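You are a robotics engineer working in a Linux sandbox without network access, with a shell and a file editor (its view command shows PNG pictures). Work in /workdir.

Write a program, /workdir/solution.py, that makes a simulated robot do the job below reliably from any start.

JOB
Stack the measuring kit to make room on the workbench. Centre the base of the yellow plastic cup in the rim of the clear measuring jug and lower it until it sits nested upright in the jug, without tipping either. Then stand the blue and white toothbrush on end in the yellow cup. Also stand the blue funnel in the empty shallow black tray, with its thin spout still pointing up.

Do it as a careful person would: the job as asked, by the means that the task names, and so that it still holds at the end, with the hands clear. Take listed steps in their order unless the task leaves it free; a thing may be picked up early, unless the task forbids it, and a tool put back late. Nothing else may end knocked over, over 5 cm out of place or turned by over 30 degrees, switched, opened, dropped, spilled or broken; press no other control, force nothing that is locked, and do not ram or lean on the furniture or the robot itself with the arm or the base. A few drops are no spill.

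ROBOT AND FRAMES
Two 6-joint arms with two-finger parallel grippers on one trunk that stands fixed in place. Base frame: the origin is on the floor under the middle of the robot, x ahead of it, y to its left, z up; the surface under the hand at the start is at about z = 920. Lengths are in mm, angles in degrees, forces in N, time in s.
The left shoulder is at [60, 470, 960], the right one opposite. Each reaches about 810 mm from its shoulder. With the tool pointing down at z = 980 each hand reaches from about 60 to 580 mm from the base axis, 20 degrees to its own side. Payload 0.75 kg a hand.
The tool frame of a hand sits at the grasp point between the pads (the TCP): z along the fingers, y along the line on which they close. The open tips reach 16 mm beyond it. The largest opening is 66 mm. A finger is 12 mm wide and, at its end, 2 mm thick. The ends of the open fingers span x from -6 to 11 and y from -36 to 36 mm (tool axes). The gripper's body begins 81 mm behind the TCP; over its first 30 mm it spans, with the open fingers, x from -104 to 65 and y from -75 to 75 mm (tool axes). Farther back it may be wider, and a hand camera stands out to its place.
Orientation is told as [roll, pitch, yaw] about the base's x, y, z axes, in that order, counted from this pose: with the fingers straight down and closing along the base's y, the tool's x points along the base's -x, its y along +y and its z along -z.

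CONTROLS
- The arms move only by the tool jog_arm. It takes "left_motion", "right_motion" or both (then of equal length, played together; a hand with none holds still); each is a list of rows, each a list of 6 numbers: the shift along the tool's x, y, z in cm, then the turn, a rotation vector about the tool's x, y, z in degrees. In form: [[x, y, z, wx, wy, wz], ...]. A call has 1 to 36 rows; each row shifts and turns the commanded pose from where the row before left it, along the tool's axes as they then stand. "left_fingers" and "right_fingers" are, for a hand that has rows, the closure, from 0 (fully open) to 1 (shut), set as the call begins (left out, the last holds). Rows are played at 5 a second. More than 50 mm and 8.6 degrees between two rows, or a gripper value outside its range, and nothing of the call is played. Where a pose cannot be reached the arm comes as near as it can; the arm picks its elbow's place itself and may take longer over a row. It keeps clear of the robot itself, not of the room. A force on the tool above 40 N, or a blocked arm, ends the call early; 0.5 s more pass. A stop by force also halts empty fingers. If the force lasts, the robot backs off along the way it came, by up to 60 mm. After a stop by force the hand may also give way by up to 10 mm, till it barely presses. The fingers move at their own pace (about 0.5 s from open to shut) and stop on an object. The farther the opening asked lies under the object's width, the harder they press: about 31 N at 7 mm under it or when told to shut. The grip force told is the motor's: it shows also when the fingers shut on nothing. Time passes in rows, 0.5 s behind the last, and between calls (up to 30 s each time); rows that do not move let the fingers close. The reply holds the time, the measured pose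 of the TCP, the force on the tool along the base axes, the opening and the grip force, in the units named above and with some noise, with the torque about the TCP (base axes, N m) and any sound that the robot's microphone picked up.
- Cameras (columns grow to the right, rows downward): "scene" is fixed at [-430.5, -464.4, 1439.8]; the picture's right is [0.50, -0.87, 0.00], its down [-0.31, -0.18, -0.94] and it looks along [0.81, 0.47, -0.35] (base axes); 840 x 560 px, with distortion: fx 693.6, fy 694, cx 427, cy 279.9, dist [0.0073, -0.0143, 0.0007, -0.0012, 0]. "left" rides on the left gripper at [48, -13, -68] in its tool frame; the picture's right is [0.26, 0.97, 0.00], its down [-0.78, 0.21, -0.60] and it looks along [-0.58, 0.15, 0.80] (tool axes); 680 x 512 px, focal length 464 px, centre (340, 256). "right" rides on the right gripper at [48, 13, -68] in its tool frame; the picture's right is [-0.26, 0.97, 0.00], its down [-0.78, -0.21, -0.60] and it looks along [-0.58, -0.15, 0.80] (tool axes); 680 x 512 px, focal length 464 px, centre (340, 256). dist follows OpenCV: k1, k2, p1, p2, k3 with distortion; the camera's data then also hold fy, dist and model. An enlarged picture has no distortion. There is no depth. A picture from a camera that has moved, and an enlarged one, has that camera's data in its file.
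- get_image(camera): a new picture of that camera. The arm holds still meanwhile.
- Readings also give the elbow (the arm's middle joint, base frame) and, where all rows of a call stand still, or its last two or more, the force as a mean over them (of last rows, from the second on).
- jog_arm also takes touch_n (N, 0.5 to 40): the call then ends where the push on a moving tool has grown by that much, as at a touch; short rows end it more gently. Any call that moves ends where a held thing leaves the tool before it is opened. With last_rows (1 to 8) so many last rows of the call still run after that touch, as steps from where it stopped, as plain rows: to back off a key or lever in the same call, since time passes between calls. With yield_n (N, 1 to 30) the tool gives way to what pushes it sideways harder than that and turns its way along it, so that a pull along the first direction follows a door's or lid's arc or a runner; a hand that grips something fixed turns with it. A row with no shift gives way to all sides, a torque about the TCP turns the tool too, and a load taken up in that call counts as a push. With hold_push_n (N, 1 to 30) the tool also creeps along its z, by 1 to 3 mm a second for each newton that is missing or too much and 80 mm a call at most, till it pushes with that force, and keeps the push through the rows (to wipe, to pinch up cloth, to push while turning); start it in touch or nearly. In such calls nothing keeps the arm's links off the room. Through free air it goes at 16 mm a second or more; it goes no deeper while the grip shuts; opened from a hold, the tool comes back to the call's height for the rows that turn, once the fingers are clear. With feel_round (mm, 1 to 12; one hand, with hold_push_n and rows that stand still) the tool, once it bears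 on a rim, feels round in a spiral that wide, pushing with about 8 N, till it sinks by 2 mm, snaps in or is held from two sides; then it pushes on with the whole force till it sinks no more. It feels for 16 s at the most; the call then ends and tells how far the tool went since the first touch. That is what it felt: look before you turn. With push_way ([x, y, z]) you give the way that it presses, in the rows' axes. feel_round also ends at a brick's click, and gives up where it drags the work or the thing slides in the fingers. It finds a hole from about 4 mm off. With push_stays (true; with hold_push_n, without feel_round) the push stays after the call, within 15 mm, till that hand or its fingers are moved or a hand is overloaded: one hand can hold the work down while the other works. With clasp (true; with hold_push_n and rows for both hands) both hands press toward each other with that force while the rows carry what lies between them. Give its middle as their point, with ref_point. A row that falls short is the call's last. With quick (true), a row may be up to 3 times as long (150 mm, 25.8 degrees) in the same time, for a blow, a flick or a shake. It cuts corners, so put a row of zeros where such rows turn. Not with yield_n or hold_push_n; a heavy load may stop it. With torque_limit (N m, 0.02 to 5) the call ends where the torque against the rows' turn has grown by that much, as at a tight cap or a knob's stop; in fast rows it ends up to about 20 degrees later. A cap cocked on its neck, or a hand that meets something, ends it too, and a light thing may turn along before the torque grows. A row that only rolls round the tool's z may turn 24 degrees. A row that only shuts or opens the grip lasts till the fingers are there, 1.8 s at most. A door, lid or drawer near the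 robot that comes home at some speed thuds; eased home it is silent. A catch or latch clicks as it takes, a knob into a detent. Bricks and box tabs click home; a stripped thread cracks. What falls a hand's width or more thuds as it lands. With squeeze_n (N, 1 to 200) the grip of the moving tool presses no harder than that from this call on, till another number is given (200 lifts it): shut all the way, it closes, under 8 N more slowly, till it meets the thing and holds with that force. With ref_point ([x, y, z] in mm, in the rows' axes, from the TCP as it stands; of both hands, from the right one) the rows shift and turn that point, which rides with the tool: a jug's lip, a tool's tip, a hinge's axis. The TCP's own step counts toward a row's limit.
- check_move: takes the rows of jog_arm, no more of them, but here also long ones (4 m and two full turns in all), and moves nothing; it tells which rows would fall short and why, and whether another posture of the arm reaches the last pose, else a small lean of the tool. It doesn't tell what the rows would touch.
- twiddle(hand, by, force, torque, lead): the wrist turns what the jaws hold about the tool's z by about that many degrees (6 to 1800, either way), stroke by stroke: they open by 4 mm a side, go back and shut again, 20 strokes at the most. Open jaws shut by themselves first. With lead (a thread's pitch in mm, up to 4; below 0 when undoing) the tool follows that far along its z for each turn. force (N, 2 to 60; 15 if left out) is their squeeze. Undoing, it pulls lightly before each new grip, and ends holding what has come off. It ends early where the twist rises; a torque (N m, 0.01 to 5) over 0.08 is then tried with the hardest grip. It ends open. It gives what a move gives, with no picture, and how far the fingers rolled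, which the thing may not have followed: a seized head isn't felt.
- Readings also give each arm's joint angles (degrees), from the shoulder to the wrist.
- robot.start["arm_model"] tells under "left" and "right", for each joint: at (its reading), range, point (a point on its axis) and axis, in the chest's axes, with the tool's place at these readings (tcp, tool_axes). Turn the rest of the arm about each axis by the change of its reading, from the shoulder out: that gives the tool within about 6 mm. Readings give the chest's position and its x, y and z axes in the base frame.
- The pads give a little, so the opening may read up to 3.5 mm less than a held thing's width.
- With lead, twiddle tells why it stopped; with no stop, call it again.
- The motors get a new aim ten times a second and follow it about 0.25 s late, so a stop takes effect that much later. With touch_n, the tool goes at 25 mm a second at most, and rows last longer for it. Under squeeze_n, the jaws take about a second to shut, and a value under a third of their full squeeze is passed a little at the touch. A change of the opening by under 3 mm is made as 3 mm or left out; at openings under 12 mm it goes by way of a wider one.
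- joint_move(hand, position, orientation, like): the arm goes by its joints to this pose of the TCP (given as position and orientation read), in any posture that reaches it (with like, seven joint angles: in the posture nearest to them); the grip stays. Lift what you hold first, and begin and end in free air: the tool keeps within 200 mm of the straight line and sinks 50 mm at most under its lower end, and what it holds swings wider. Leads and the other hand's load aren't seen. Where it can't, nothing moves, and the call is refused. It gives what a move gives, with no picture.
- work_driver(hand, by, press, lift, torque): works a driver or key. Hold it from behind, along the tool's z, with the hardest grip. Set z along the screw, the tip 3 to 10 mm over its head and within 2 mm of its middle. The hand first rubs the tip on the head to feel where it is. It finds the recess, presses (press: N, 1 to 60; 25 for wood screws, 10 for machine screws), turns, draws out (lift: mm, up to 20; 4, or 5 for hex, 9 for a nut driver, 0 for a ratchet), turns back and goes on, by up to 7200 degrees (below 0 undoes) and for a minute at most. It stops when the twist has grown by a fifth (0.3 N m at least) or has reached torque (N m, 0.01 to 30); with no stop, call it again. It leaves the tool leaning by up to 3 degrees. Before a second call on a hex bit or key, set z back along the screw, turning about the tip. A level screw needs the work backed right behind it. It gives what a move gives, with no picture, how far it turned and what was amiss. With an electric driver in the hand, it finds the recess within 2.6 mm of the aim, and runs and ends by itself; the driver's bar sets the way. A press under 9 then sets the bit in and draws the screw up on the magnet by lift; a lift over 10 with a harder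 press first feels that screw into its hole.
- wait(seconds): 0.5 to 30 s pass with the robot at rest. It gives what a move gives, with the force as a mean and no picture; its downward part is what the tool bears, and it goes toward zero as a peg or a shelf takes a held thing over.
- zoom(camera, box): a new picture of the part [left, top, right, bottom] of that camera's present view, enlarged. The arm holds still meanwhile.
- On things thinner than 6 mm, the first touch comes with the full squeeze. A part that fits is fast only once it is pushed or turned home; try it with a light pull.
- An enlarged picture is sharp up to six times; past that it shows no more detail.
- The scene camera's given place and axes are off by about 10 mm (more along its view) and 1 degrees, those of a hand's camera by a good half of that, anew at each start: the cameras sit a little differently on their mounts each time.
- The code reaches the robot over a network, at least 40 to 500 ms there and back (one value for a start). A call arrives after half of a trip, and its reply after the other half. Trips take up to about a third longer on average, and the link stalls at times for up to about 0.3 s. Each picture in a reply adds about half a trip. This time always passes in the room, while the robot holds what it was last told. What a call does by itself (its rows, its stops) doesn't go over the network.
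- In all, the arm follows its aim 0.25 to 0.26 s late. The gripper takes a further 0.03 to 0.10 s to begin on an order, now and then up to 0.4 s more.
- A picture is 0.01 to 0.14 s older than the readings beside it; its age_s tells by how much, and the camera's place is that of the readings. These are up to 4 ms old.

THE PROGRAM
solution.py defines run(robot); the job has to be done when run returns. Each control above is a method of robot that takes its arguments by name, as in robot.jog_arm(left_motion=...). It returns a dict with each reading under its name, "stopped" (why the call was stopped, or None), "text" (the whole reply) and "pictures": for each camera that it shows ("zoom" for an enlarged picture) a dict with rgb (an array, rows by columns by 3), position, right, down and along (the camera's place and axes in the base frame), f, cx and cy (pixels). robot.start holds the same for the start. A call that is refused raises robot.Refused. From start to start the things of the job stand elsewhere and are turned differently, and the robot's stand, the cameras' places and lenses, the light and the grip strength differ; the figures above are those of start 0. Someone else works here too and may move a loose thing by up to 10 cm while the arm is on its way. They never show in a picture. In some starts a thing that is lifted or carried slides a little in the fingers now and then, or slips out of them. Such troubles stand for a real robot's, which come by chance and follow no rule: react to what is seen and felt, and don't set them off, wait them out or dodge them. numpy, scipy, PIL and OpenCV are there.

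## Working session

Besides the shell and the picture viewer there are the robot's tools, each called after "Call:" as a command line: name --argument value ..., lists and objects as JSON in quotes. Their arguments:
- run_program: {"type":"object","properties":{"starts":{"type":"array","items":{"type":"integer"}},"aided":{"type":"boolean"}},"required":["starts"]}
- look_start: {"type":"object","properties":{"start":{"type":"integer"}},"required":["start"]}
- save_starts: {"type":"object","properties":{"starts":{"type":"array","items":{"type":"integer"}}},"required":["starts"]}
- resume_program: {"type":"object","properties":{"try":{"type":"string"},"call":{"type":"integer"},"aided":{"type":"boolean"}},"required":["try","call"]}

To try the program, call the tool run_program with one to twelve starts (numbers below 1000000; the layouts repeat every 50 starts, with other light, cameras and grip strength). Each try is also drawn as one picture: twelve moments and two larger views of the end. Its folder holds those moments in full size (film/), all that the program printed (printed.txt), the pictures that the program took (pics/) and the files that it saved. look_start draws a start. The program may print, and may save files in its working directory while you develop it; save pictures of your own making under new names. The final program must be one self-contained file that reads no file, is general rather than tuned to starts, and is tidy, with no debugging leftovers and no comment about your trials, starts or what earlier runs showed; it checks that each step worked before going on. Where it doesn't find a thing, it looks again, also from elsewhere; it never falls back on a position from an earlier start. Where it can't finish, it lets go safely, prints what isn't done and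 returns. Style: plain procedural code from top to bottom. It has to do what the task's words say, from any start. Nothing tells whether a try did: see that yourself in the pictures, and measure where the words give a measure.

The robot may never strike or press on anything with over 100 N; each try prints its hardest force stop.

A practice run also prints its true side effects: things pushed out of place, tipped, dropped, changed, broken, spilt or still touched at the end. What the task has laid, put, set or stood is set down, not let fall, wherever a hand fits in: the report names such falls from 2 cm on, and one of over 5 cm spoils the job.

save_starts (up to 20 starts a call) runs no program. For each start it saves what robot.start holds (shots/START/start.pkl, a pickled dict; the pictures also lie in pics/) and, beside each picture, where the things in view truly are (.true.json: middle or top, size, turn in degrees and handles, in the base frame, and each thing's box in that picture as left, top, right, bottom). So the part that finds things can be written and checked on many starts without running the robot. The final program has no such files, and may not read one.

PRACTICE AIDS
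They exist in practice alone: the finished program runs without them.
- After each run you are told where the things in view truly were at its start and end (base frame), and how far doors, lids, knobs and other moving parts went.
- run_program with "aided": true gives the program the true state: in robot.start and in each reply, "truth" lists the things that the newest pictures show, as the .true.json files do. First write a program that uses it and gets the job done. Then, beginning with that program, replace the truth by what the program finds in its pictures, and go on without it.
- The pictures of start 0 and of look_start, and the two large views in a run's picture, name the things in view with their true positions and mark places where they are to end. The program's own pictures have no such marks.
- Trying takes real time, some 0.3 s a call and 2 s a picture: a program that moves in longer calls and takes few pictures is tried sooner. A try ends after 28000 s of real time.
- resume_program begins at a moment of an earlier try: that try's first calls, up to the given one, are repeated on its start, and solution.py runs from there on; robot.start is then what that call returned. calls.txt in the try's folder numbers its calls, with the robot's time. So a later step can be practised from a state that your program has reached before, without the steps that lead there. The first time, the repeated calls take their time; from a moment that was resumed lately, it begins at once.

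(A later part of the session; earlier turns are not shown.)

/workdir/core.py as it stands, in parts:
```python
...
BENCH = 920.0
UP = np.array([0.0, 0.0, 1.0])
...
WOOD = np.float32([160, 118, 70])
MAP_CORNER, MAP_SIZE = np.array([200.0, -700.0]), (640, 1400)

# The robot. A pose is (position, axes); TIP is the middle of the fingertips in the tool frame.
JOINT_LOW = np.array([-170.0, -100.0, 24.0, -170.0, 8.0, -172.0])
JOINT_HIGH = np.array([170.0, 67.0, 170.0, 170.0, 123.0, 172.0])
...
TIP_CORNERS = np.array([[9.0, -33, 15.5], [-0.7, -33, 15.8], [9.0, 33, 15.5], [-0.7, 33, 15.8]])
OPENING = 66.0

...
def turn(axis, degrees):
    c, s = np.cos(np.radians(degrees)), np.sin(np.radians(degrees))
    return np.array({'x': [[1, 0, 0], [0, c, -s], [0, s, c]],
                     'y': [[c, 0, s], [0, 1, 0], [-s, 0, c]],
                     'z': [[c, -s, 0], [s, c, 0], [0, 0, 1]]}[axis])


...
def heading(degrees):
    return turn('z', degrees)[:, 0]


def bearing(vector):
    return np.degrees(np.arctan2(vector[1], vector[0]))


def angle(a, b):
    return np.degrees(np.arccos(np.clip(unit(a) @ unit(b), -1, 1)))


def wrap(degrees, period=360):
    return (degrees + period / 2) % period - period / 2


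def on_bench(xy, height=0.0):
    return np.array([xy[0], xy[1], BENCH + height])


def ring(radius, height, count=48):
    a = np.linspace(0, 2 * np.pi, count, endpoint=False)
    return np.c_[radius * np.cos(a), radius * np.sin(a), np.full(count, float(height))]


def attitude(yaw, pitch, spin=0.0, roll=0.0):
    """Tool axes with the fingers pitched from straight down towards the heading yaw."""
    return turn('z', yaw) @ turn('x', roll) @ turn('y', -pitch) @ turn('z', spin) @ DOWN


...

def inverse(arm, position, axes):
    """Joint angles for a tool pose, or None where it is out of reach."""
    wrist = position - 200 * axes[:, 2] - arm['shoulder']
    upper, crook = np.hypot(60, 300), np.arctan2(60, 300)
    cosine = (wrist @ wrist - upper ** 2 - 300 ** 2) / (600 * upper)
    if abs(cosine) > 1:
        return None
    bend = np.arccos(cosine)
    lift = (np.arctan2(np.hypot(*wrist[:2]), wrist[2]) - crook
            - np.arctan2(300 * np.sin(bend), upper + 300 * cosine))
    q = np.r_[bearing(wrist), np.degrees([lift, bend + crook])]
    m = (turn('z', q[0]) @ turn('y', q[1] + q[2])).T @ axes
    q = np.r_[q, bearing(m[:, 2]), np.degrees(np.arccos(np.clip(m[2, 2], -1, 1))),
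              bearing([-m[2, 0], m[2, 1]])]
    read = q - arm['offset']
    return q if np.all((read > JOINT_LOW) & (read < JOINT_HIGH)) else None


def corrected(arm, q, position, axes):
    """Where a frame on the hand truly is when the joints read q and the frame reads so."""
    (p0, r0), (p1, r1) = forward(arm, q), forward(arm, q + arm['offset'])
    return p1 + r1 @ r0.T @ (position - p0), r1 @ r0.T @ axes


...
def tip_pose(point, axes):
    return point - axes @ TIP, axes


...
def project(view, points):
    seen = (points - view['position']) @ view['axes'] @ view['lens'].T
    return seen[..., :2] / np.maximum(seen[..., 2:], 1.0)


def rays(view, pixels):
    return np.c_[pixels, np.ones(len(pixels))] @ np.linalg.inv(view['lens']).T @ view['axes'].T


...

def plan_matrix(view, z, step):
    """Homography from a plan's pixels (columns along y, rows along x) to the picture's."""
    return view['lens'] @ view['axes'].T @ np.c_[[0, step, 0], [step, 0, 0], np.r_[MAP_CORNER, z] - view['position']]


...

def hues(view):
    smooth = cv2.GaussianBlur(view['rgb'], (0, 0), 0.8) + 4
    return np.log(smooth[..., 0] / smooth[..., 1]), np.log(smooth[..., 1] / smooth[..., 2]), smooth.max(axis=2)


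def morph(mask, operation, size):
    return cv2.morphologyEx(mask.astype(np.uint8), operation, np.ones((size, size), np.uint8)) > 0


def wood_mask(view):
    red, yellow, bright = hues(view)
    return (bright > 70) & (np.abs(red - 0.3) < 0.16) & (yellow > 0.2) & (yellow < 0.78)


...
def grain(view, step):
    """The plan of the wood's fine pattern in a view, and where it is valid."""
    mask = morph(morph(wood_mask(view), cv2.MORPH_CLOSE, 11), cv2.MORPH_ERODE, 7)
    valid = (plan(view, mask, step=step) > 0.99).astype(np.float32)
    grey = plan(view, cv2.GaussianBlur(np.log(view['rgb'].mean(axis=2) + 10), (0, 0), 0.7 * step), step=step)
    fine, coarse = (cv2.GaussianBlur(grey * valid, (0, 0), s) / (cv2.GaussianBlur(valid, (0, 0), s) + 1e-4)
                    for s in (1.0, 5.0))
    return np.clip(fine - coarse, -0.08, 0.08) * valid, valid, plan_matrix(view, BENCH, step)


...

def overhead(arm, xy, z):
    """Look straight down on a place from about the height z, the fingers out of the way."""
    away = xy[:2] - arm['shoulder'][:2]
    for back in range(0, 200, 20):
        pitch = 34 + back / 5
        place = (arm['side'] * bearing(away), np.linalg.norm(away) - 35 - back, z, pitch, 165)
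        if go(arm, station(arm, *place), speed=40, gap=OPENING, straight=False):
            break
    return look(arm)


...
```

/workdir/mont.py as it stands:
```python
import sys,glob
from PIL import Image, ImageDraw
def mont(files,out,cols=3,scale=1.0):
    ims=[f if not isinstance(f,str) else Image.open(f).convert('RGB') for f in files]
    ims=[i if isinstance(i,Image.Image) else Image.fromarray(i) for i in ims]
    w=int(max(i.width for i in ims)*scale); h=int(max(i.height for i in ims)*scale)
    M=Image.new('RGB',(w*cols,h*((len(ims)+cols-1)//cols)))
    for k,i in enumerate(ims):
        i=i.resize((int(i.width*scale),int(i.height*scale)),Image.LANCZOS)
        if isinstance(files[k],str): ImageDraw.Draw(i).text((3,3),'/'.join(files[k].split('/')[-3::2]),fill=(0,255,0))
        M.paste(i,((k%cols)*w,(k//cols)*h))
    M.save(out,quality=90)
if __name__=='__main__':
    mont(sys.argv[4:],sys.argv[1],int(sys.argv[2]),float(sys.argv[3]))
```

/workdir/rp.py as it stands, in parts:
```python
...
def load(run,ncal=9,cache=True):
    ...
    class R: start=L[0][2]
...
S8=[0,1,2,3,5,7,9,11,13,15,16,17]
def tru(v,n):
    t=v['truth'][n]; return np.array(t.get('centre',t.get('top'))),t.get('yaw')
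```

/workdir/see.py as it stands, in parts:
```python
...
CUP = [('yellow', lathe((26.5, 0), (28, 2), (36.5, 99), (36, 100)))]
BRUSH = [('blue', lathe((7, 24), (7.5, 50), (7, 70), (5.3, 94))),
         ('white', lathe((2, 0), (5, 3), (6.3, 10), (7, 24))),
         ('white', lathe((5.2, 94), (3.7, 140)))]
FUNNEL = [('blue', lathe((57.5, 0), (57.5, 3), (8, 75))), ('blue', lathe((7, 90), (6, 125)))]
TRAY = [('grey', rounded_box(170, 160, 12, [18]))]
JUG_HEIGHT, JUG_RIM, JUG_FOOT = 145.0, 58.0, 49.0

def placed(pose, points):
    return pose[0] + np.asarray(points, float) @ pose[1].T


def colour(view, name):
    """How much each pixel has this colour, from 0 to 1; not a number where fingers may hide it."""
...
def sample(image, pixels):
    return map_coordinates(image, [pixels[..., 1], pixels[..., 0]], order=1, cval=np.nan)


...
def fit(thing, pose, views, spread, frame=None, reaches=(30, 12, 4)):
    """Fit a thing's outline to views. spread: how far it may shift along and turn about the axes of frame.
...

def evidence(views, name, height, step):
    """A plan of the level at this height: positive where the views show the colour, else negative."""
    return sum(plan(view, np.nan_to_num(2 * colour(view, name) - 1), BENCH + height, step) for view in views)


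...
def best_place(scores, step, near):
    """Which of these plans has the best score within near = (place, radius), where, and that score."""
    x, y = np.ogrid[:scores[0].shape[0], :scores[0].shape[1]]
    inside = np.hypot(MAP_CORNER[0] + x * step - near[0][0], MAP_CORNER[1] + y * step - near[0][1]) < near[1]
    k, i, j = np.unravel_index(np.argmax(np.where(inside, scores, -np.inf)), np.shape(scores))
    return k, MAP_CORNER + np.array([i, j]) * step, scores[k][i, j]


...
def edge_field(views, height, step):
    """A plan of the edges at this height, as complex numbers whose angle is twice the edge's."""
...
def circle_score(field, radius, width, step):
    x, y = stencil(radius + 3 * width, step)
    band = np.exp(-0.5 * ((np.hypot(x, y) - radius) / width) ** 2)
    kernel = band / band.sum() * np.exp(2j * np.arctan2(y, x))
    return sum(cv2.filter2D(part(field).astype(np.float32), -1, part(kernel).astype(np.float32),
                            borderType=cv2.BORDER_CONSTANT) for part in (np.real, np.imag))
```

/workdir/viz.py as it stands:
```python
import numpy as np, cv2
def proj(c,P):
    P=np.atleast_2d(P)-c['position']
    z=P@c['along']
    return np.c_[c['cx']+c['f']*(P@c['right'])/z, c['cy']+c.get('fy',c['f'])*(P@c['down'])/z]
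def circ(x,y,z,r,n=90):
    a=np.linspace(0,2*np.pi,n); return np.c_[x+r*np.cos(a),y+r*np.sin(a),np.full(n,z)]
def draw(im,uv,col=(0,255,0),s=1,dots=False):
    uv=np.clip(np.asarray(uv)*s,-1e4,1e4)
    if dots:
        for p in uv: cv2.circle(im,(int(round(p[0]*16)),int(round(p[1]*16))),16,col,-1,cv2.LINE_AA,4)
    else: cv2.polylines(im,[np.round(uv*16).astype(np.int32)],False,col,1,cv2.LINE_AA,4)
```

View /workdir/v/a.jpg

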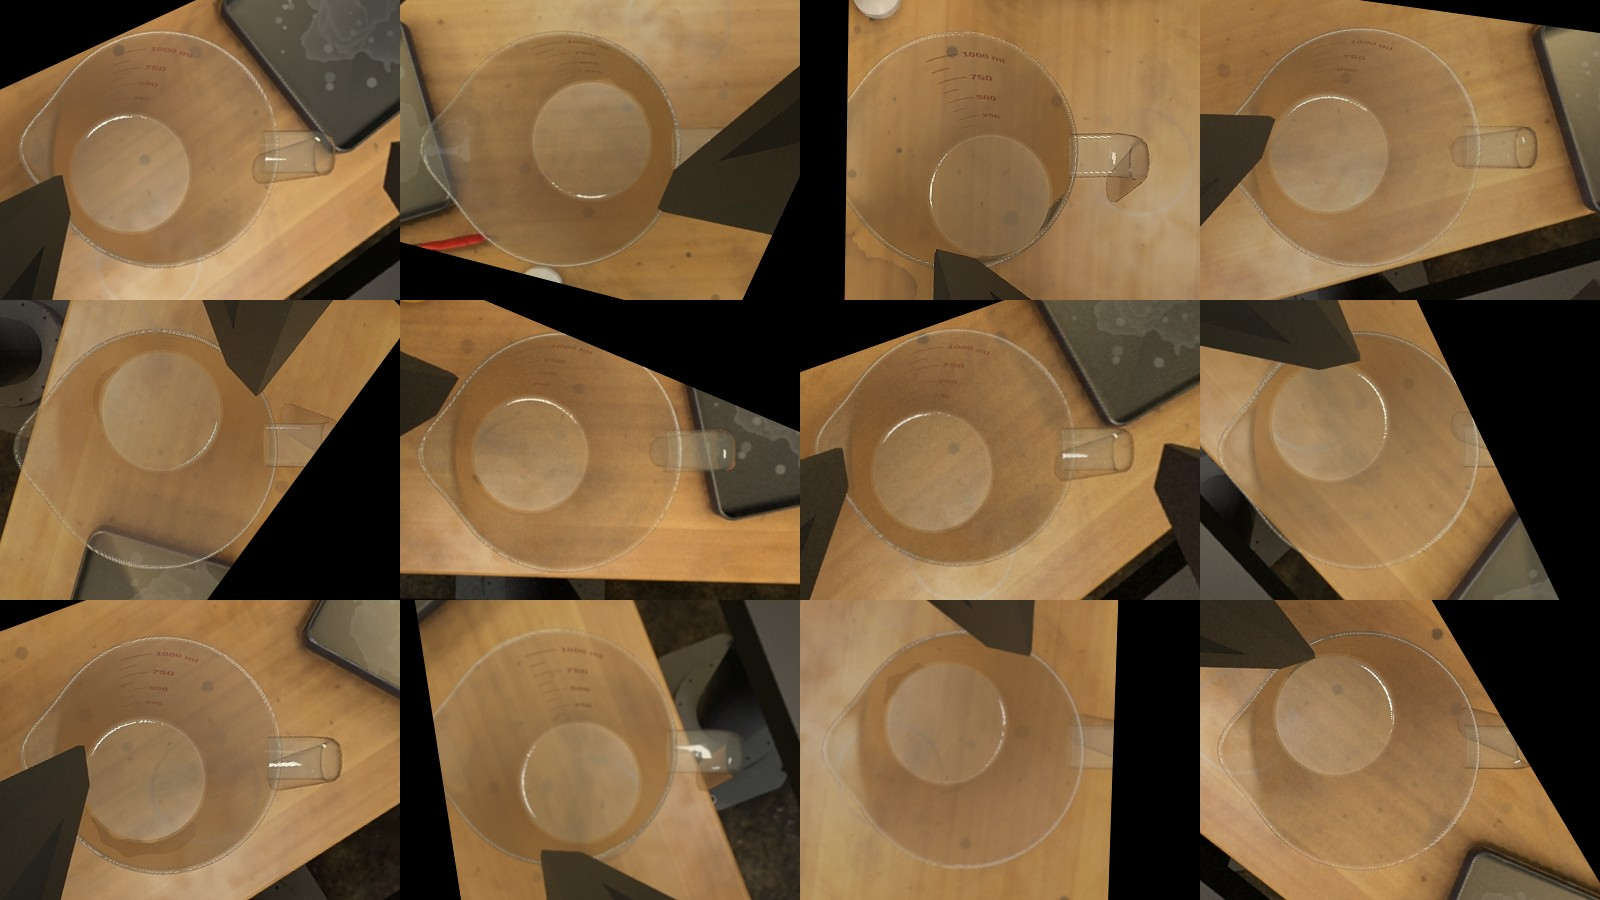

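```bash
cd /workdir && cat > t.py <<'E'
from rp import *
ALL=(np.array([450,0]),700)
acc=[];acc2=[];acc3=[]
for s in S8:
    arms,V=load(f'008_start{s}'); R,L=V['right'],V['left']; T=R[-1]
    c,yaw=tru(T,'jug^'); v=R[11]
    rim=circle_score(edge_field([v],145,1.0),58,2,1.0); foot=circle_score(edge_field([v],2,1.0),49,2,1.0)
    k,xy,b=best_place([rim+foot],1.0,ALL)
    g=np.log(v['rgb'].mean(2)+15); g=np.clip(cv2.GaussianBlur(g,(0,0),.7)-cv2.GaussianBlur(g,(0,0),5),-.12,.12); g[arms['right']['fingers']]=np.nan
    for A,z,r0 in ((acc,145,48),(acc2,3,36)):
        a,r=np.meshgrid(np.radians(np.arange(0,360,.25)+yaw),np.arange(r0,r0+30,.1))
        P=np.stack([xy[0]+r*np.cos(a),xy[1]+r*np.sin(a),0*a+920+z],-1)
        A.append(sample(g,project(v,P)))
ims=[]
for A in (acc,acc2):
    m=np.nanmean(A,0); im=np.repeat(np.clip(128+m*1500,0,255).astype(np.uint8)[...,None],3,2)
    im[20::50,::8]=(0,255,0); im[::6,::120]=(255,0,0); ims.append(im)
mont(ims,'v/a.jpg',1,1.0)
E
python3 t.py
```

```text
(no output)
```

View /workdir/v/a.jpg

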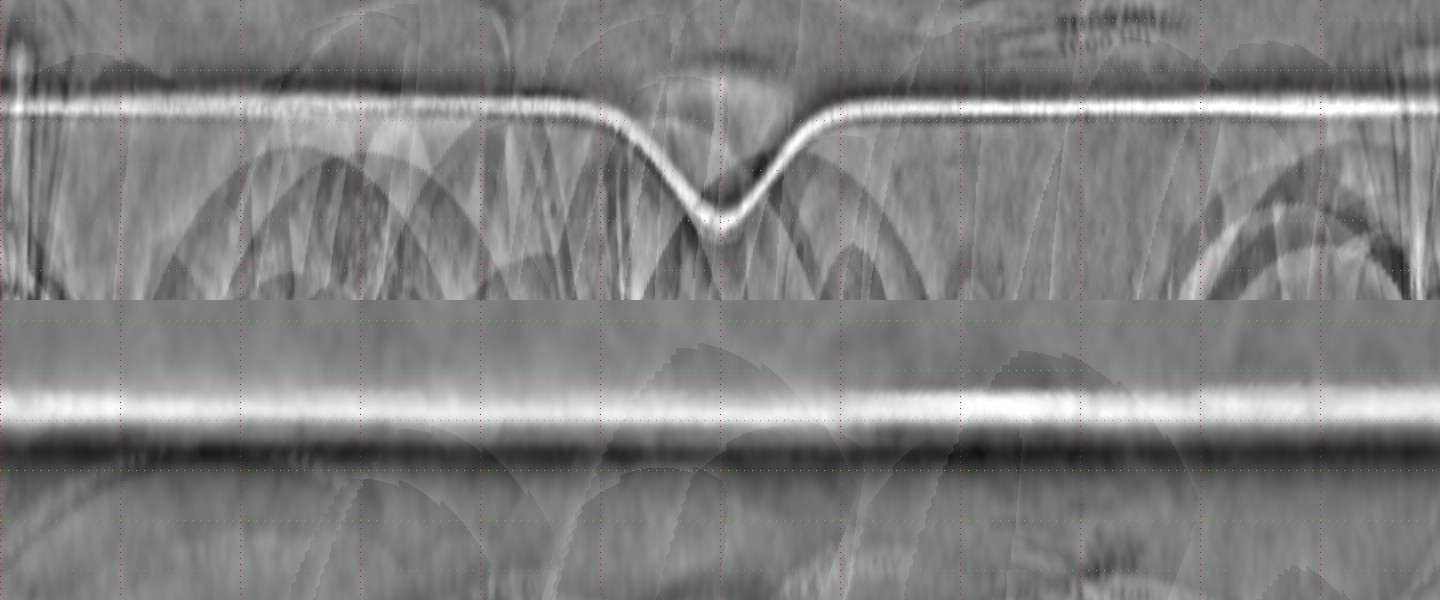

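```bash
cd /workdir && python3 - <<'E'
import re
s=open('core.py').read()
a=s.index('def plan_matrix'); b=s.index('def hues')
s=s[:a]+'''def plan_matrix(view, z, step, area):
    """Homography from a plan's pixels (columns along y, rows along x) to the picture's."""
    return view['lens'] @ view['axes'].T @ np.c_[[0, step, 0], [step, 0, 0], np.r_[area[0], z] - view['position']]


def plan(view, image, z, step, area=WORKPLACE):
    """An image of this view redrawn as a plan of an area at the level z; zero where the view ends."""
    matrix = plan_matrix(view, z, step, area)
    rows, columns = ((area[1] - area[0]) / step).astype(int)
    depth = matrix[2, 0] * np.arange(columns) + matrix[2, 1] * np.arange(rows)[:, None] + matrix[2, 2]
    flat = cv2.warpPerspective(image.astype(np.float32), matrix, (columns, rows),
                               flags=cv2.INTER_LINEAR | cv2.WARP_INVERSE_MAP)
    return flat * ((depth > 30) & (depth < 700)).astype(np.float32)


'''+s[b:]
s=s.replace("MAP_CORNER, MAP_SIZE = np.array([200.0, -700.0]), (640, 1400)","WORKPLACE = np.array([[200.0, -700.0], [840.0, 700.0]])")
s=s.replace("plan(view, mask, step=step)","plan(view, mask, BENCH, step)").replace("0.7 * step), step=step)","0.7 * step), BENCH, step)").replace("plan_matrix(view, BENCH, step)","plan_matrix(view, BENCH, step, WORKPLACE)")
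open('core.py','w').write(s)
s=open('see.py').read()
s=s[:s.index('def evidence')]+'''def around(xy, reach):
    return np.array([xy[:2] - reach, xy[:2] + reach])


def evidence(views, name, height, step, area):
    """A plan of the level at this height: positive where the views show the colour, else negative."""
    return sum(plan(view, np.nan_to_num(2 * colour(view, name) - 1), BENCH + height, step, area) for view in views)


def stencil(reach, step, yaw=0):
    """How far each cell in a square of the plan lies from its middle, along and across the heading yaw."""
    cells = np.arange(-(reach // step), reach // step + 1) * step
    return np.tensordot(turn('z', -yaw)[:2, :2], np.meshgrid(cells, cells, indexing='ij'), 1)


def matched(image, kernel):
    return cv2.filter2D(image.astype(np.float32), -1, (kernel / np.abs(kernel).sum()).astype(np.float32),
                        borderType=cv2.BORDER_CONSTANT)


def best_place(scores, step, area):
    """Which of these plans holds the best score, where, and that score."""
    k, i, j = np.unravel_index(np.argmax(scores), np.shape(scores))
    return k, area[0] + np.array([i, j]) * step, scores[k][i, j]


def find_round(thing, discs, views, area):
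    """The pose of an upright round thing, given discs (radius, height) that lie inside it."""
    distance = np.hypot(*stencil(60, 3))
    score = sum(matched(evidence(views, thing[0][0], height, 3, area), distance < radius) for radius, height in discs)
    start = on_bench(best_place([score], 3, area)[1]), np.eye(3)
    pose, agree, share = fit(thing, start, views, [20, 20, 0, 0, 0, 0], reaches=(16, 8, 4))
    return pose if agree > 25 and share > 0.5 else None


def find_cup(views, area):
    return find_round(CUP, [(26, 5), (30, 50), (34, 97)], views, area)


def find_funnel(views, area):
    """The funnel's pose, with its x towards the tab on its rim."""
    pose = find_round(FUNNEL, [(55, 2), (28, 40)], views, area)
    if pose is None:
        return None
    blue = sum(np.nan_to_num(2 * sample(colour(view, 'blue'), project(view, placed(pose, ring(radius, 2, 120)))) - 1)
               for view in views for radius in (63, 67, 71))
    return pose[0], turn('z', 3 * np.argmax(sum(np.roll(blue, k) for k in range(-2, 3))))


def find_tray(views, area):
    grey, yaws, scores = evidence(views, 'grey', 10, 4, area), range(0, 180, 6), []
    for yaw in yaws:
        along, across = np.abs(stencil(140, 4, yaw))
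        outside = np.maximum(along - 85, across - 80)
        scores.append(np.minimum(matched(grey, np.abs(outside + 21) < 19), -matched(grey, np.abs(outside - 10) < 8)))
    k, xy, _ = best_place(scores, 4, area)
    fits = [fit(TRAY, (on_bench(xy), turn('z', yaws[k] + quarter)), views, [20, 20, 0, 0, 0, 10], reaches=(16, 8, 4))
            for quarter in (0, 90)]
    pose, agree, share = max(fits, key=lambda found: found[1])
    return pose if agree > 50 and share > 0.5 else None


def find_brush(views, area):
    """The lying toothbrush's pose: its origin at the handle's end, its z towards the head."""
    blue, white = (np.maximum(evidence(views, name, 8, 2.5, area), -0.3) for name in ('blue', 'white'))
    yaws, scores = range(0, 360, 6), []
    for yaw in yaws:
        along, across = stencil(100, 2.5, yaw)
        line = ((np.abs(across) < 5) * 2.0 - (np.abs(np.abs(across) - 17) < 5)) * (np.abs(along) < 93)
        on_grip = np.abs(along + 35) < 35
        grip, rest = matched(blue, line * on_grip), matched(white, line * ~on_grip)
        scores.append(grip + rest + np.minimum(grip, 2 * rest))
    k, xy, _ = best_place(scores, 2.5, area)
    middle, axes = on_bench(xy, 7), turn('z', yaws[k]) @ turn('y', 90)
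    pose, agree, share = fit(BRUSH, (middle - 94 * axes[:, 2], axes), views, [10, 10, 0, 0, 0, 6],
                             (middle, np.eye(3)), reaches=(12, 6, 3))
    return pose if agree > 25 and share > 0.5 else None


def shades(view):
    """The picture's log brightness; not a number where fingers may hide it."""
    return cv2.GaussianBlur(np.log(view['rgb'].mean(axis=2) + 15), (0, 0), PAR['blur']) + 0 * colour(view, 'blue')


def circle_score(views, radius, width, height, step, area):
    """A plan of how well the edges in the views follow a level circle centred there."""
    edges = 0
    for view in views:
        grey = plan(view, shades(view), BENCH + height, step, area)
        grey[grey < 2.7] = np.nan
        slope = np.nan_to_num(cv2.Sobel(grey, -1, 0, 1) + 1j * cv2.Sobel(grey, -1, 1, 0)) / (8 * step)
        edges = edges + slope ** 2 / (np.abs(slope) ** 2 + PAR['c'] ** 2)
    x, y = stencil(radius + 3 * width, step)
    kernel = np.exp(-0.5 * ((np.hypot(x, y) - radius) / width) ** 2 + 2j * np.arctan2(y, x))
    return matched(edges.real, kernel.real) + matched(edges.imag, kernel.imag)
PAR=dict(blur=.8,c=.02)
'''
open('see.py','w').write(s)
E
cat > t.py <<'E'
from rp import *
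D=[]
for s in S8:
    arms,V=load(f'008_start{s}'); R,L=V['right'],V['left']; T=R[-1]
    c,yaw=tru(T,'jug^'); off=find_cup(R[:9],WORKPLACE)[0][:2]-tru(T,'plastic cup')[0][:2]
    D.append((c[:2]+off,[R[11],L[11],L[12]]))
import itertools
for blur,c,step,w1,w2 in [(.8,.02,1,2,2),(.8,.02,.6,1.5,2),(.8,.04,.6,1.5,2),(.8,.01,.6,1.5,2),(.8,.01,1,2,2),(1.2,.01,1,2,2),(1.2,.015,.7,1.5,1.5),(.8,.02,.6,1.2,1.2),(.6,.03,.5,1.2,1.5)]:
    PAR.update(blur=blur,c=c); res={}
    for xy0,vs in D:
        for n,v in enumerate(vs):
            A=around(xy0,180)
            rim=circle_score([v],58.5,w1,145,step,A); foot=circle_score([v],49,w2,3,step,A)
            for name,sc in (('sum',rim+foot),('geo',np.sqrt(np.maximum(rim,0)*np.maximum(foot,0)))):
                i=int(180/step); h=int(10/step); b=sc[i-h:i+h,i-h:i+h].max(); h=int(15/step); s2=sc.copy(); s2[i-h:i+h,i-h:i+h]=0
                res.setdefault((name,min(n,1)),[]).append((b,s2.max(),b/s2.max()))
    print(blur,c,step,w1,w2,' | '.join('%s%d minb %.2f maxf %.2f ratio min %.2f med %.2f'%(*k,np.min(r,0)[0],np.max(r,0)[1],np.min(r,0)[2],np.median(r,0)[2]) for k,r in res.items()))
E
python3 t.py
```

```text
0.8 0.02 1 2 2 sum0 minb 1.29 maxf 0.55 ratio min 2.67 med 3.55 | geo0 minb 0.63 maxf 0.25 ratio min 2.63 med 3.55 | sum1 minb 0.62 maxf 0.53 ratio min 1.28 med 1.87 | geo1 minb 0.30 maxf 0.26 ratio min 1.34 med 1.90
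0.8 0.02 0.6 1.5 2 sum0 minb 1.39 maxf 0.52 ratio min 2.93 med 3.81 | geo0 minb 0.69 maxf 0.24 ratio min 2.92 med 3.82 | sum1 minb 0.64 maxf 0.53 ratio min 1.35 med 1.86 | geo1 minb 0.31 maxf 0.26 ratio min 1.42 med 1.91
0.8 0.04 0.6 1.5 2 sum0 minb 1.04 maxf 0.41 ratio min 2.63 med 3.30 | geo0 minb 0.52 maxf 0.19 ratio min 2.69 med 3.60 | sum1 minb 0.39 maxf 0.48 ratio min 0.93 med 1.58 | geo1 minb 0.19 maxf 0.21 ratio min 0.94 med 1.75
0.8 0.01 0.6 1.5 2 sum0 minb 1.59 maxf 0.60 ratio min 2.83 med 3.87 | geo0 minb 0.79 maxf 0.27 ratio min 3.06 med 3.81 | sum1 minb 0.89 maxf 0.66 ratio min 1.55 med 1.92 | geo1 minb 0.42 maxf 0.30 ratio min 1.54 med 1.93
0.8 0.01 1 2 2 sum0 minb 1.53 maxf 0.64 ratio min 2.62 med 3.63 | geo0 minb 0.75 maxf 0.29 ratio min 2.81 med 3.60 | sum1 minb 0.89 maxf 0.66 ratio min 1.56 med 1.95 | geo1 minb 0.42 maxf 0.30 ratio min 1.53 med 1.98
1.2 0.01 1 2 2 sum0 minb 1.57 maxf 0.67 ratio min 2.56 med 3.46 | geo0 minb 0.76 maxf 0.31 ratio min 2.70 med 3.49 | sum1 minb 0.80 maxf 0.69 ratio min 1.39 med 1.73 | geo1 minb 0.39 maxf 0.33 ratio min 1.32 med 1.76
1.2 0.015 0.7 1.5 1.5 sum0 minb 1.63 maxf 0.62 ratio min 2.94 med 3.88 | geo0 minb 0.79 maxf 0.28 ratio min 2.91 med 3.84 | sum1 minb 0.71 maxf 0.62 ratio min 1.30 med 1.75 | geo1 minb 0.34 maxf 0.31 ratio min 1.29 med 1.78
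0.8 0.02 0.6 1.2 1.2 sum0 minb 1.62 maxf 0.54 ratio min 3.27 med 4.29 | geo0 minb 0.80 maxf 0.25 ratio min 3.22 med 4.21 | sum1 minb 0.69 maxf 0.55 ratio min 1.40 med 1.88 | geo1 minb 0.33 maxf 0.28 ratio min 1.46 med 1.93
0.6 0.03 0.5 1.2 1.5 sum0 minb 1.33 maxf 0.46 ratio min 3.21 med 4.03 | geo0 minb 0.66 maxf 0.21 ratio min 3.22 med 4.26 | sum1 minb 0.54 maxf 0.50 ratio min 1.23 med 1.87 | geo1 minb 0.27 maxf 0.23 ratio min 1.27 med 2.02
```

```bash
cd /workdir && python3 - <<'E'
s=open('see.py').read()
s=s.replace("PAR['blur']","0.8").replace("PAR['c']","0.008").replace("PAR=dict(blur=.8,c=.02)\n",'''

def find_jug(views, area):
    """The clear jug's pose, with its x towards the handle, from the circles of its rim and its floor."""
    rim, floor = circle_score(views, 58.5, 1.4, JUG_HEIGHT, 0.8, area), circle_score(views, 49, 1.6, 3, 0.8, area)
    score = np.sqrt(np.maximum(rim, 0) * np.maximum(floor, 0))
    _, xy, best = best_place([score], 0.8, area)
    cv2.circle(score, tuple(int(cell) for cell in (xy - area[0])[::-1] / 0.8), 22, 0, -1)
    if best < max(0.25, 1.25 * score.max()):
        return None
    yaws, across = np.arange(0, 360, 4), np.arange(-24, 25, 1.5)
    spouts = np.array([[-heading(yaw + a) for a in across] for yaw in yaws])
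    radius = 58.5 + 11.5 * np.exp(-(across[:, None] / 17) ** 2)
    ridge = 0
    for view in views:
        inner, middle, outer = (sample(shades(view), project(view, on_bench(xy, JUG_HEIGHT) + spouts * (radius + d)))
                                for d in (-2.2, 0, 2.2))
        plain = [sample(shades(view), project(view, on_bench(xy, JUG_HEIGHT) + spouts * (58.5 + d))) for d in (-2.2, 0, 2.2)]
        ridge = ridge + np.nansum(np.clip(np.minimum(middle - inner, middle - outer), -0.02, 0.05), axis=1)
        ridge = ridge - np.nansum(np.clip(np.minimum(plain[1] - plain[0], plain[1] - plain[2]), -0.02, 0.05), axis=1)
    return on_bench(xy), turn('z', yaws[np.argmax(ridge)])
''').replace("JUG_HEIGHT, JUG_RIM, JUG_FOOT = 145.0, 58.0, 49.0","JUG_HEIGHT = 145.0")
open('see.py','w').write(s)
E
cat > t.py <<'E'
from rp import *
import time
for s in S8:
    arms,V=load(f'008_start{s}'); R,L=V['right'],V['left']; T=R[-1]
    c,yaw=tru(T,'jug^'); off=find_cup(R[:9],WORKPLACE)[0][:2]-tru(T,'plastic cup')[0][:2]
    t=time.time(); out=[]
    for views,A in ((R[:9],WORKPLACE),(R[11:12],around(c,200)),(L[11:12],around(c,200)),(L[12:13],around(c,200)),(R[9:10],around(c+[0,-300,0],150))):
        p=find_jug(views,A); out.append(None if p is None else np.r_[p[0][:2]-c[:2]-off,wrap(bearing(p[1][:,0])-yaw)])
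    print(s,*out,round(time.time()-t,1))
E
python3 t.py
```

```text
0 [-0.1 -0.8  2. ] [0.5 0.4 2. ] [-0.3 -0.4 50. ] [-0.3 -0.4 50. ] None 2.1
1 [-1.1 -1.4 -1. ] [-0.5 -0.8 -1. ] [-1.3 -1.6 -1. ] [ -1.3  -2.4 139. ] [ -85.7 -324.4  119. ] 2.6
2 [ 0.5 -0.8 -1. ] [  1.1  -0.8 159. ] [   1.1   -0.  -117. ] [  1.1  -0.8 107. ] [-118.5 -162.   -13. ] 2.6
3 [ 2.1  0.8 -1. ] [  1.5   0.4 -69. ] [2.3 2.  7. ] [  2.3   2.  -57. ] None 2.4
5 [-0.8 -0.1  0. ] [-1.2 -0.3  0. ] [-1.2  2.1  0. ] [ 0.4 -0.3  0. ] None 2.4
7 [-0.2  0.3  0. ] [ -0.2   0.9 -56. ] [-1.   0.9 -4. ] [-1.   0.9 16. ] [ -23.8 -278.7   68. ] 2.5
9 [ 1.1 -0.9  0. ] [ 2.1 -0.3  0. ] [  5.3  -3.5 136. ] [   1.3   -2.7 -144. ] None 2.4
11 [-0.6 -0.5  1. ] [-0.  -0.3  1. ] [ 1.6 -2.7 -3. ] [ 1.6 -2.7 65. ] None 2.7
13 [-2.2 -1.3  1. ] [-2.4 -0.3  1. ] [ -1.6  -1.1 145. ] [ -1.6  -1.9 145. ] None 2.4
15 [0.8 0.5 3. ] [   1.6    1.1 -169. ] [ 0.   3.5 -1. ] [-0.8  3.5 -5. ] None 2.4
16 [ 1.8 -0.3 -0. ] [ 2.2 -0.7 44. ] [ 0.6  2.5 -8. ] [   0.6    1.7 -172. ] None 2.6
17 [ 0.2 -0.9 96. ] [-0.   0.5  0. ] [-4.   2.9  0. ] [-4.   2.9  0. ] None 2.5
```

```bash
cd /workdir && python3 - <<'E'
s=open('see.py').read()
a=s.index('    if best < max(0.25')
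s=s[:a]+'''    return (on_bench(xy), np.eye(3)) if best > max(0.34, 1.25 * score.max()) else None


def carve(heights, view):
    """Lower a plan of heights to the levels through which this view sees the bench or its mats."""
    red, yellow, bright = hues(view)
    low = morph((wood_mask(view) | (bright > 140)) & ~view['arm']['fingers'], cv2.MORPH_OPEN, 9)
    for level in range(0, 260, 20):
        clear = plan(view, low, BENCH + level, 5) > 0.99
        heights[clear] = np.minimum(heights[clear], level)
'''
s=s.replace("with its x towards the handle, from","from")
open('see.py','w').write(s)
E
cat > t.py <<'E'
from rp import *
ims=[]
for s in (0,2,5,13,16,17):
    arms,V=load(f'008_start{s}'); R,L=V['right'],V['left']; T=R[-1]
    H=np.full((128,280),300.)
    for v in R[:9]+L[:9]: carve(H,v)
    im=cv2.applyColorMap((H*255/300).astype(np.uint8),cv2.COLORMAP_JET)[...,::-1]
    im=cv2.resize(im,None,fx=3,fy=3,interpolation=0)
    for n in ('plastic cup','jug^','funnel','washer timer dial','curing box timer dial','wash tub lid','cleaning toothbrush'):
        c=(tru(T,n)[0][:2]-WORKPLACE[0])/5*3; cv2.circle(im,(int(c[1]),int(c[0])),4,(255,255,255),-1)
    ims.append(im[::-1,::-1].copy())
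mont(ims,'v/a.jpg',2,1.0)
E
python3 t.py
```

```text
(no output)
```

View /workdir/v/a.jpg

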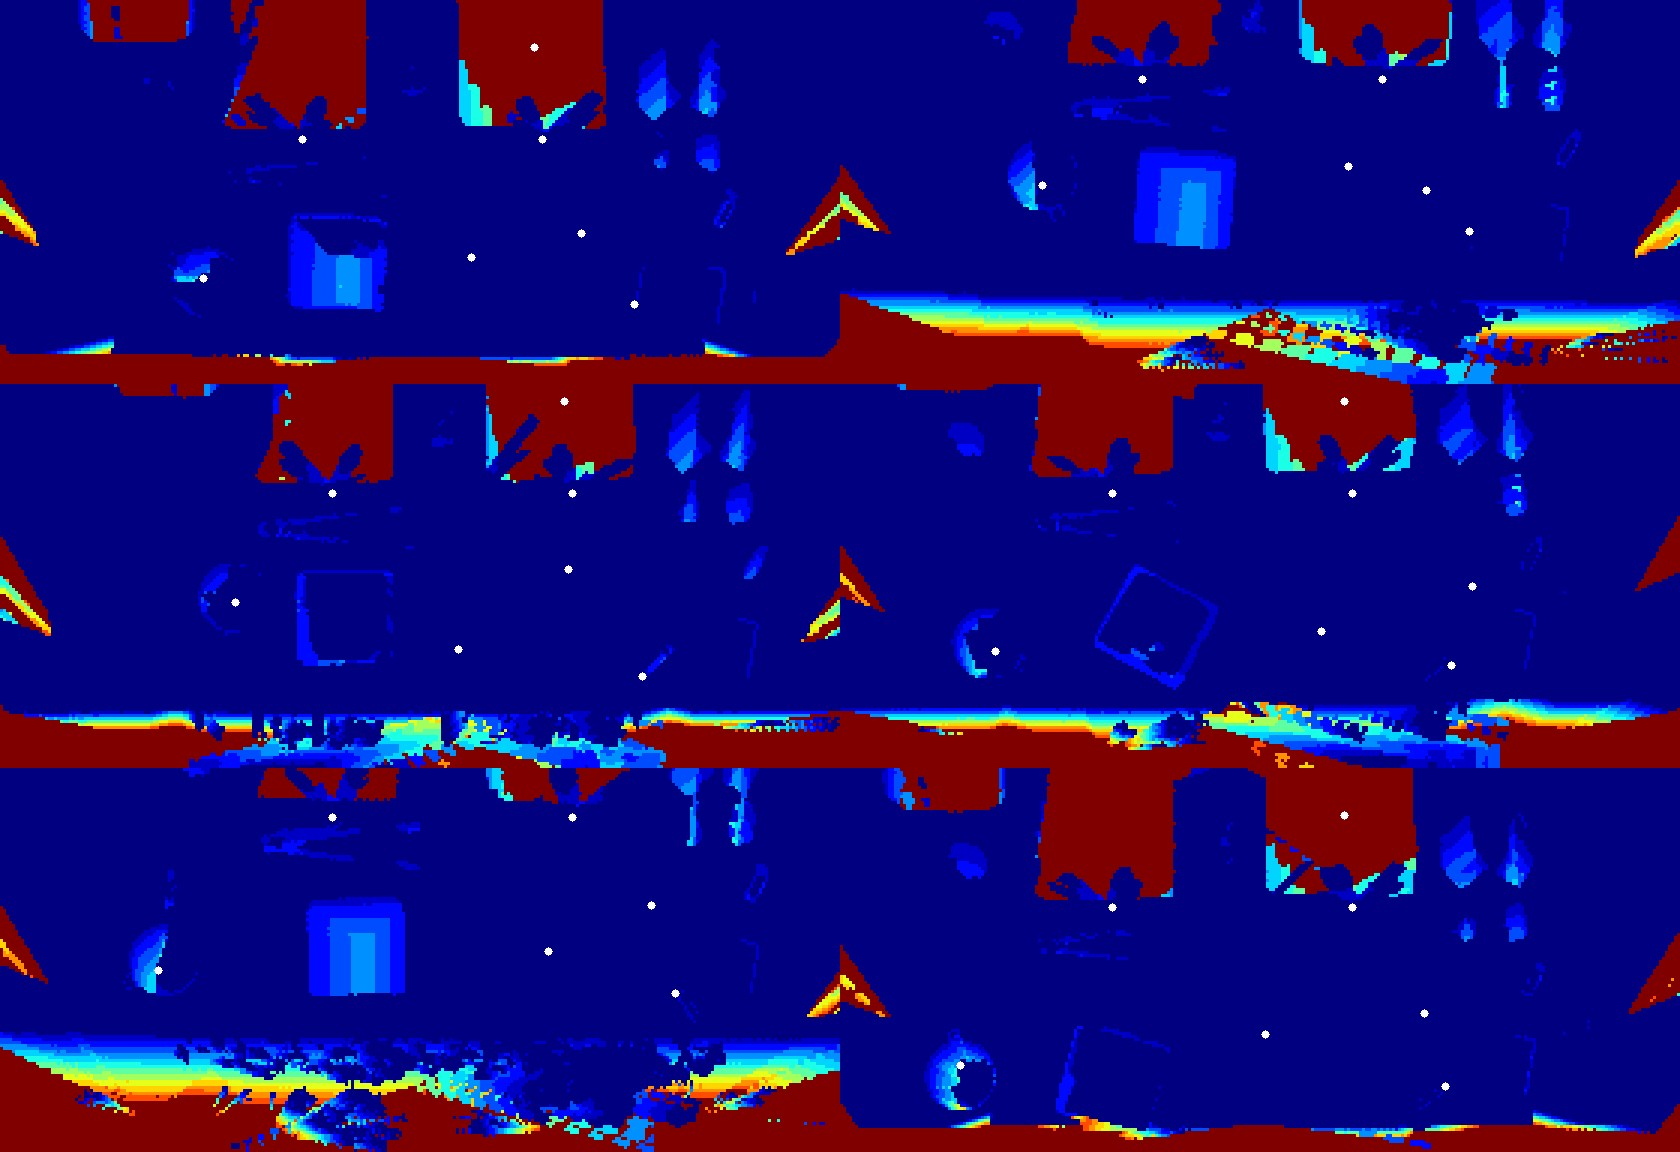

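```bash
cd /workdir && python3 - <<'E'
s=open('core.py').read()
a=s.index('def inverse'); b=s.index('def corrected')
s=s[:a]+'''def solve(arm, position, axes, margin=0.0):
    """Joint angles for a tool pose, and by how much it lies beyond the reach and the joints' ranges."""
    wrist = position - 200 * axes[:, 2] - arm['shoulder']
    upper, crook = np.hypot(60, 300), np.arctan2(60, 300)
    cosine = np.clip((wrist @ wrist - upper ** 2 - 300 ** 2) / (600 * upper), -1, 1)
    bend = np.arccos(cosine)
    lift = (np.arctan2(np.hypot(*wrist[:2]), wrist[2]) - crook
            - np.arctan2(300 * np.sin(bend), upper + 300 * cosine))
    q = np.r_[bearing(wrist), np.degrees([lift, bend + crook])]
    m = (turn('z', q[0]) @ turn('y', q[1] + q[2])).T @ axes
    q = np.r_[q, bearing(m[:, 2]), np.degrees(np.arccos(np.clip(m[2, 2], -1, 1))),
              bearing([-m[2, 0], m[2, 1]])]
    beyond = np.maximum(JOINT_LOW - q + arm['offset'], q - arm['offset'] - JOINT_HIGH) + margin
    return q, np.maximum(beyond, 0).sum() + max(np.linalg.norm(wrist) - REACH + 2 * margin, 0)


def inverse(arm, position, axes):
    """Joint angles for a tool pose, or None where it is out of reach."""
    q, beyond = solve(arm, position, axes)
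    return None if beyond else q


'''+s[b:]
s=s.replace("JOINT_LOW = np.array([-170.0, -100.0, 24.0,","JOINT_LOW = np.array([-170.0, -100.0, 5.0,").replace("OPENING = 66.0","OPENING, REACH = 66.0, 601.0")
s=s[:s.index('def overhead')].rstrip()+'\n'
open('core.py','w').write(s)
s=open('see.py').read()
a=s.index('def carve')
s=s[:a]+'''def map_heights(views):
    """A plan of the lowest level through which some view sees the bench or a pale thing on it."""
    heights = np.full(((WORKPLACE[1] - WORKPLACE[0]) / 5).astype(int), 300, np.float32)
    for view in views:
        low = morph((wood_mask(view) | (hues(view)[2] > 140)) & ~view['arm']['fingers'], cv2.MORPH_OPEN, 9)
        for level in range(0, 260, 20):
            clear = plan(view, low, BENCH + level, 5) > 0.99
            heights[clear] = np.minimum(heights[clear], level)
    heights[:np.argmax(np.mean(heights == 0, axis=1) > 0.7) + 10] = 0
    return cv2.dilate(heights, np.ones((7, 7), np.uint8))
'''
open('see.py','w').write(s)
E
cat > job.py <<'E'


# ---------------------------------------------------------------- planning

def hand_points(arm, gap):
    """Points on the outside of the fingers, their rail and the two cameras, in the tool frame."""
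    fingers = [(x, side * (gap / 2 + 1.5 + 0.445 * min(h, 58)), 15.5 - h) for h in range(0, 90, 4)
               for x in (-1 - 0.4 * h, 9 + 0.25 * h) for side in (-1, 1)]
    boxes = [[(-20, 20), (-77, -40, 40, 77), (-73, -110)], [(-130, -104, -60), (-25, 25), (-100, -150)],
             [(37, 60), (13 * arm['side'] - 11, 13 * arm['side'] + 11), (-57, -80)]]
    return np.vstack([fingers] + [np.array(np.meshgrid(*box)).reshape(3, -1).T for box in boxes])


def into_jug(points, jug, margin):
    """How deep the points reach into the jug's wall, or into the ring that its handle may fill."""
    radius, height = np.linalg.norm((points - jug)[:, :2], axis=1), points[:, 2] - BENCH
    inside = radius - 47.5 - 10 * height / JUG_HEIGHT
    outside = np.maximum(np.minimum(72 - radius, JUG_HEIGHT - height), np.minimum(103 - radius, 125 - height))
    return max(np.max(np.minimum(inside, outside)) + margin, 0)


def into_room(points, scene):
    """How deep the points reach into what stands on the bench."""
    ground = map_coordinates(scene['heights'], ((points[:, :2] - WORKPLACE[0]) / 5).T, order=0)
    return max(np.max(BENCH + ground + 10 - points[:, 2]), 0)


def crowding(arm, scene, pose, gap):
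    """A cost for taking this pose: how far it strains the arm or brings the hand near other things."""
    points = placed(pose, hand_points(arm, gap))
    strain = solve(arm, *pose, 4)[1] + solve(arm, *raised(pose, 70), 2)[1]
    jug = into_jug(points, scene['jug'][0], 12) if scene['jug'] else 0
    return 5 * strain + jug + 0.3 * into_room(points[points[:, 2] > points[:, 2].min() + 25], scene)


def raised(pose, height):
    return pose[0] + height * UP, pose[1]


def relative(frame, pose):
    return frame[1].T @ (pose[0] - frame[0]), frame[1].T @ pose[1]


def carried(frame, held):
    return placed(frame, held[0]), frame[1] @ held[1]


def aimed(arm, point, pixel, axes, z):
    """The tool pose with these axes, at the height z, whose camera shows a point at this pixel."""
    view = arm['views'][0]
    lens, way = (view['position'] - view['tool'][0]), rays(view, np.array([pixel], float))[0]
    lens, way = (axes @ view['tool'][1].T @ vector for vector in (lens, way))
    return point - way * (point[2] - z - lens[2]) / way[2] - lens, axes


def plan_descent(arm, held, jug, yaw):
    """Tool poses that bring the cup from over the jug's rim down to its floor, and their cost."""
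    hand, cup = hand_points(arm, 6), placed(held, CUP[0][1])

    def pose_at(x, height):
        axes = attitude(x[4], x[2], 0, x[3])
        position = jug + [x[0], x[1], 0] - axes @ held[0]
        return position + UP * (BENCH + height - np.min(position[2] + cup @ axes[2])), axes

    def errors(x, height, before):
        pose = pose_at(x, height)
        touch = [into_jug(placed(pose, points), jug, 6) for points in (hand, cup)]
        lean = np.degrees(carried(pose, held)[1][:2, 2])
        return np.r_[x[:2] / (2 if height > 130 else 5), lean / 7, touch, solve(arm, *pose, 4)[1],
                     (x - before) / [15, 15, 12, 12, 15]]

    x, poses, cost = np.array([0, 0, 8, 0, yaw], float), [], 0
    for height in (1, 15, 35, 60, 85, 110, 135, 160):
        found = least_squares(errors, x, args=(height, x), max_nfev=40)
        x, cost = found.x, cost + found.cost
        poses.append(pose_at(x, height))
    return poses[::-1], cost
E
cat > t.py <<'E'
from rp import *
exec(open('job.py').read())
import time
arms,V=load('008_start0'); arm=arms['right']
for D in (470,520,560,600):
  for p0 in (0,6,12,18):
    g=tip_pose(on_bench([0,0],86)+35*heading(90),attitude(0,p0,0,-4.5)); held=relative(g,(on_bench([0,0]),np.eye(3)))
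    jug=on_bench(arm['shoulder']+D*heading(48)); t=time.time()
    P,c=plan_descent(arm,held,jug,63)
    print(D,p0,'cost %.1f'%c,'t %.1f'%(time.time()-t),' | '.join('off %.0f tilt %.0f cl %.1f %.1f'%(np.linalg.norm((carried(p,held)[0]-jug)[:2]),angle(carried(p,held)[1][:,2],UP),20-into_jug(placed(p,hand_points(arm,6)),jug,20),20-into_jug(placed(carried(p,held),CUP[0][1]),jug,20)) for p in (P[0],P[3],P[6],P[7])), 'yaw %.0f'%bearing(-P[7][1][:,0]), [inverse(arm,*p) is None for p in P].count(True))
E
python3 t.py
```

```text
470 0 cost 4.1 t 0.1 off 0 tilt 7 cl 20.0 20.0 | off 0 tilt 0 cl 20.0 20.0 | off 1 tilt 5 cl 5.9 8.6 | off 1 tilt 7 cl 4.7 4.4 yaw 61 0
470 6 cost 2.6 t 0.1 off 0 tilt 4 cl 20.0 20.0 | off 0 tilt 0 cl 20.0 20.0 | off 1 tilt 6 cl 6.0 8.2 | off 0 tilt 7 cl 4.7 5.1 yaw 62 0
470 12 cost 2.7 t 0.1 off 0 tilt 0 cl 20.0 20.0 | off 0 tilt 0 cl 20.0 20.0 | off 1 tilt 7 cl 6.0 7.2 | off 4 tilt 10 cl 5.4 5.2 yaw 62 0
470 18 cost 4.9 t 0.1 off 0 tilt 0 cl 20.0 20.0 | off 0 tilt 0 cl 20.0 20.0 | off 0 tilt 7 cl 5.9 6.0 | off 7 tilt 12 cl 5.1 4.7 yaw 64 0
520 0 cost 7.0 t 0.1 off 0 tilt 12 cl 20.0 20.0 | off 1 tilt 5 cl 20.0 20.0 | off 1 tilt 5 cl 5.9 8.6 | off 1 tilt 7 cl 4.7 4.5 yaw 61 0
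520 6 cost 4.5 t 0.1 off 0 tilt 10 cl 20.0 20.0 | off 0 tilt 2 cl 20.0 20.0 | off 1 tilt 6 cl 6.0 8.2 | off 0 tilt 7 cl 4.7 5.1 yaw 62 0
520 12 cost 3.5 t 0.1 off 0 tilt 7 cl 20.0 20.0 | off 0 tilt 0 cl 20.0 20.0 | off 1 tilt 7 cl 6.0 7.2 | off 4 tilt 10 cl 5.4 5.2 yaw 62 0
520 18 cost 5.0 t 0.1 off 0 tilt 3 cl 20.0 20.0 | off 0 tilt 0 cl 20.0 20.0 | off 0 tilt 7 cl 5.9 6.0 | off 7 tilt 12 cl 5.1 4.7 yaw 64 0
560 0 cost 19.9 t 0.2 off 0 tilt 17 cl 20.0 20.0 | off 1 tilt 9 cl 20.0 20.0 | off 8 tilt 11 cl 5.1 5.6 | off 10 tilt 14 cl 3.8 4.7 yaw 62 0
560 6 cost 11.6 t 0.2 off 0 tilt 15 cl 20.0 20.0 | off 1 tilt 8 cl 20.0 20.0 | off 2 tilt 9 cl 5.8 5.9 | off 8 tilt 11 cl 5.0 5.0 yaw 57 0
560 12 cost 6.6 t 0.1 off 0 tilt 13 cl 20.0 20.0 | off 0 tilt 4 cl 20.0 20.0 | off 1 tilt 7 cl 5.9 6.9 | off 5 tilt 10 cl 5.2 5.1 yaw 60 0
560 18 cost 6.2 t 0.1 off 0 tilt 9 cl 20.0 20.0 | off 0 tilt 0 cl 20.0 20.0 | off 0 tilt 7 cl 5.9 6.0 | off 7 tilt 12 cl 5.1 4.8 yaw 67 0
600 0 cost 131.4 t 0.2 off 0 tilt 23 cl 20.0 20.0 | off 1 tilt 18 cl 20.0 20.0 | off 22 tilt 24 cl 3.7 2.9 | off 22 tilt 18 cl -2.0 -0.2 yaw 72 0
600 6 cost 60.8 t 0.1 off 0 tilt 21 cl 20.0 20.0 | off 1 tilt 13 cl 20.0 20.0 | off 16 tilt 17 cl 3.4 4.8 | off 20 tilt 17 cl 1.8 2.1 yaw 58 0
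600 12 cost 54.6 t 0.2 off 0 tilt 18 cl 20.0 20.0 | off 1 tilt 10 cl 20.0 20.0 | off 2 tilt 9 cl 1.0 3.6 | off 11 tilt 12 cl 0.5 2.6 yaw 64 0
600 18 cost 19.0 t 0.1 off 0 tilt 15 cl 20.0 20.0 | off 1 tilt 7 cl 20.0 20.0 | off 7 tilt 11 cl 5.3 5.3 | off 12 tilt 15 cl 4.4 4.2 yaw 46 0
```

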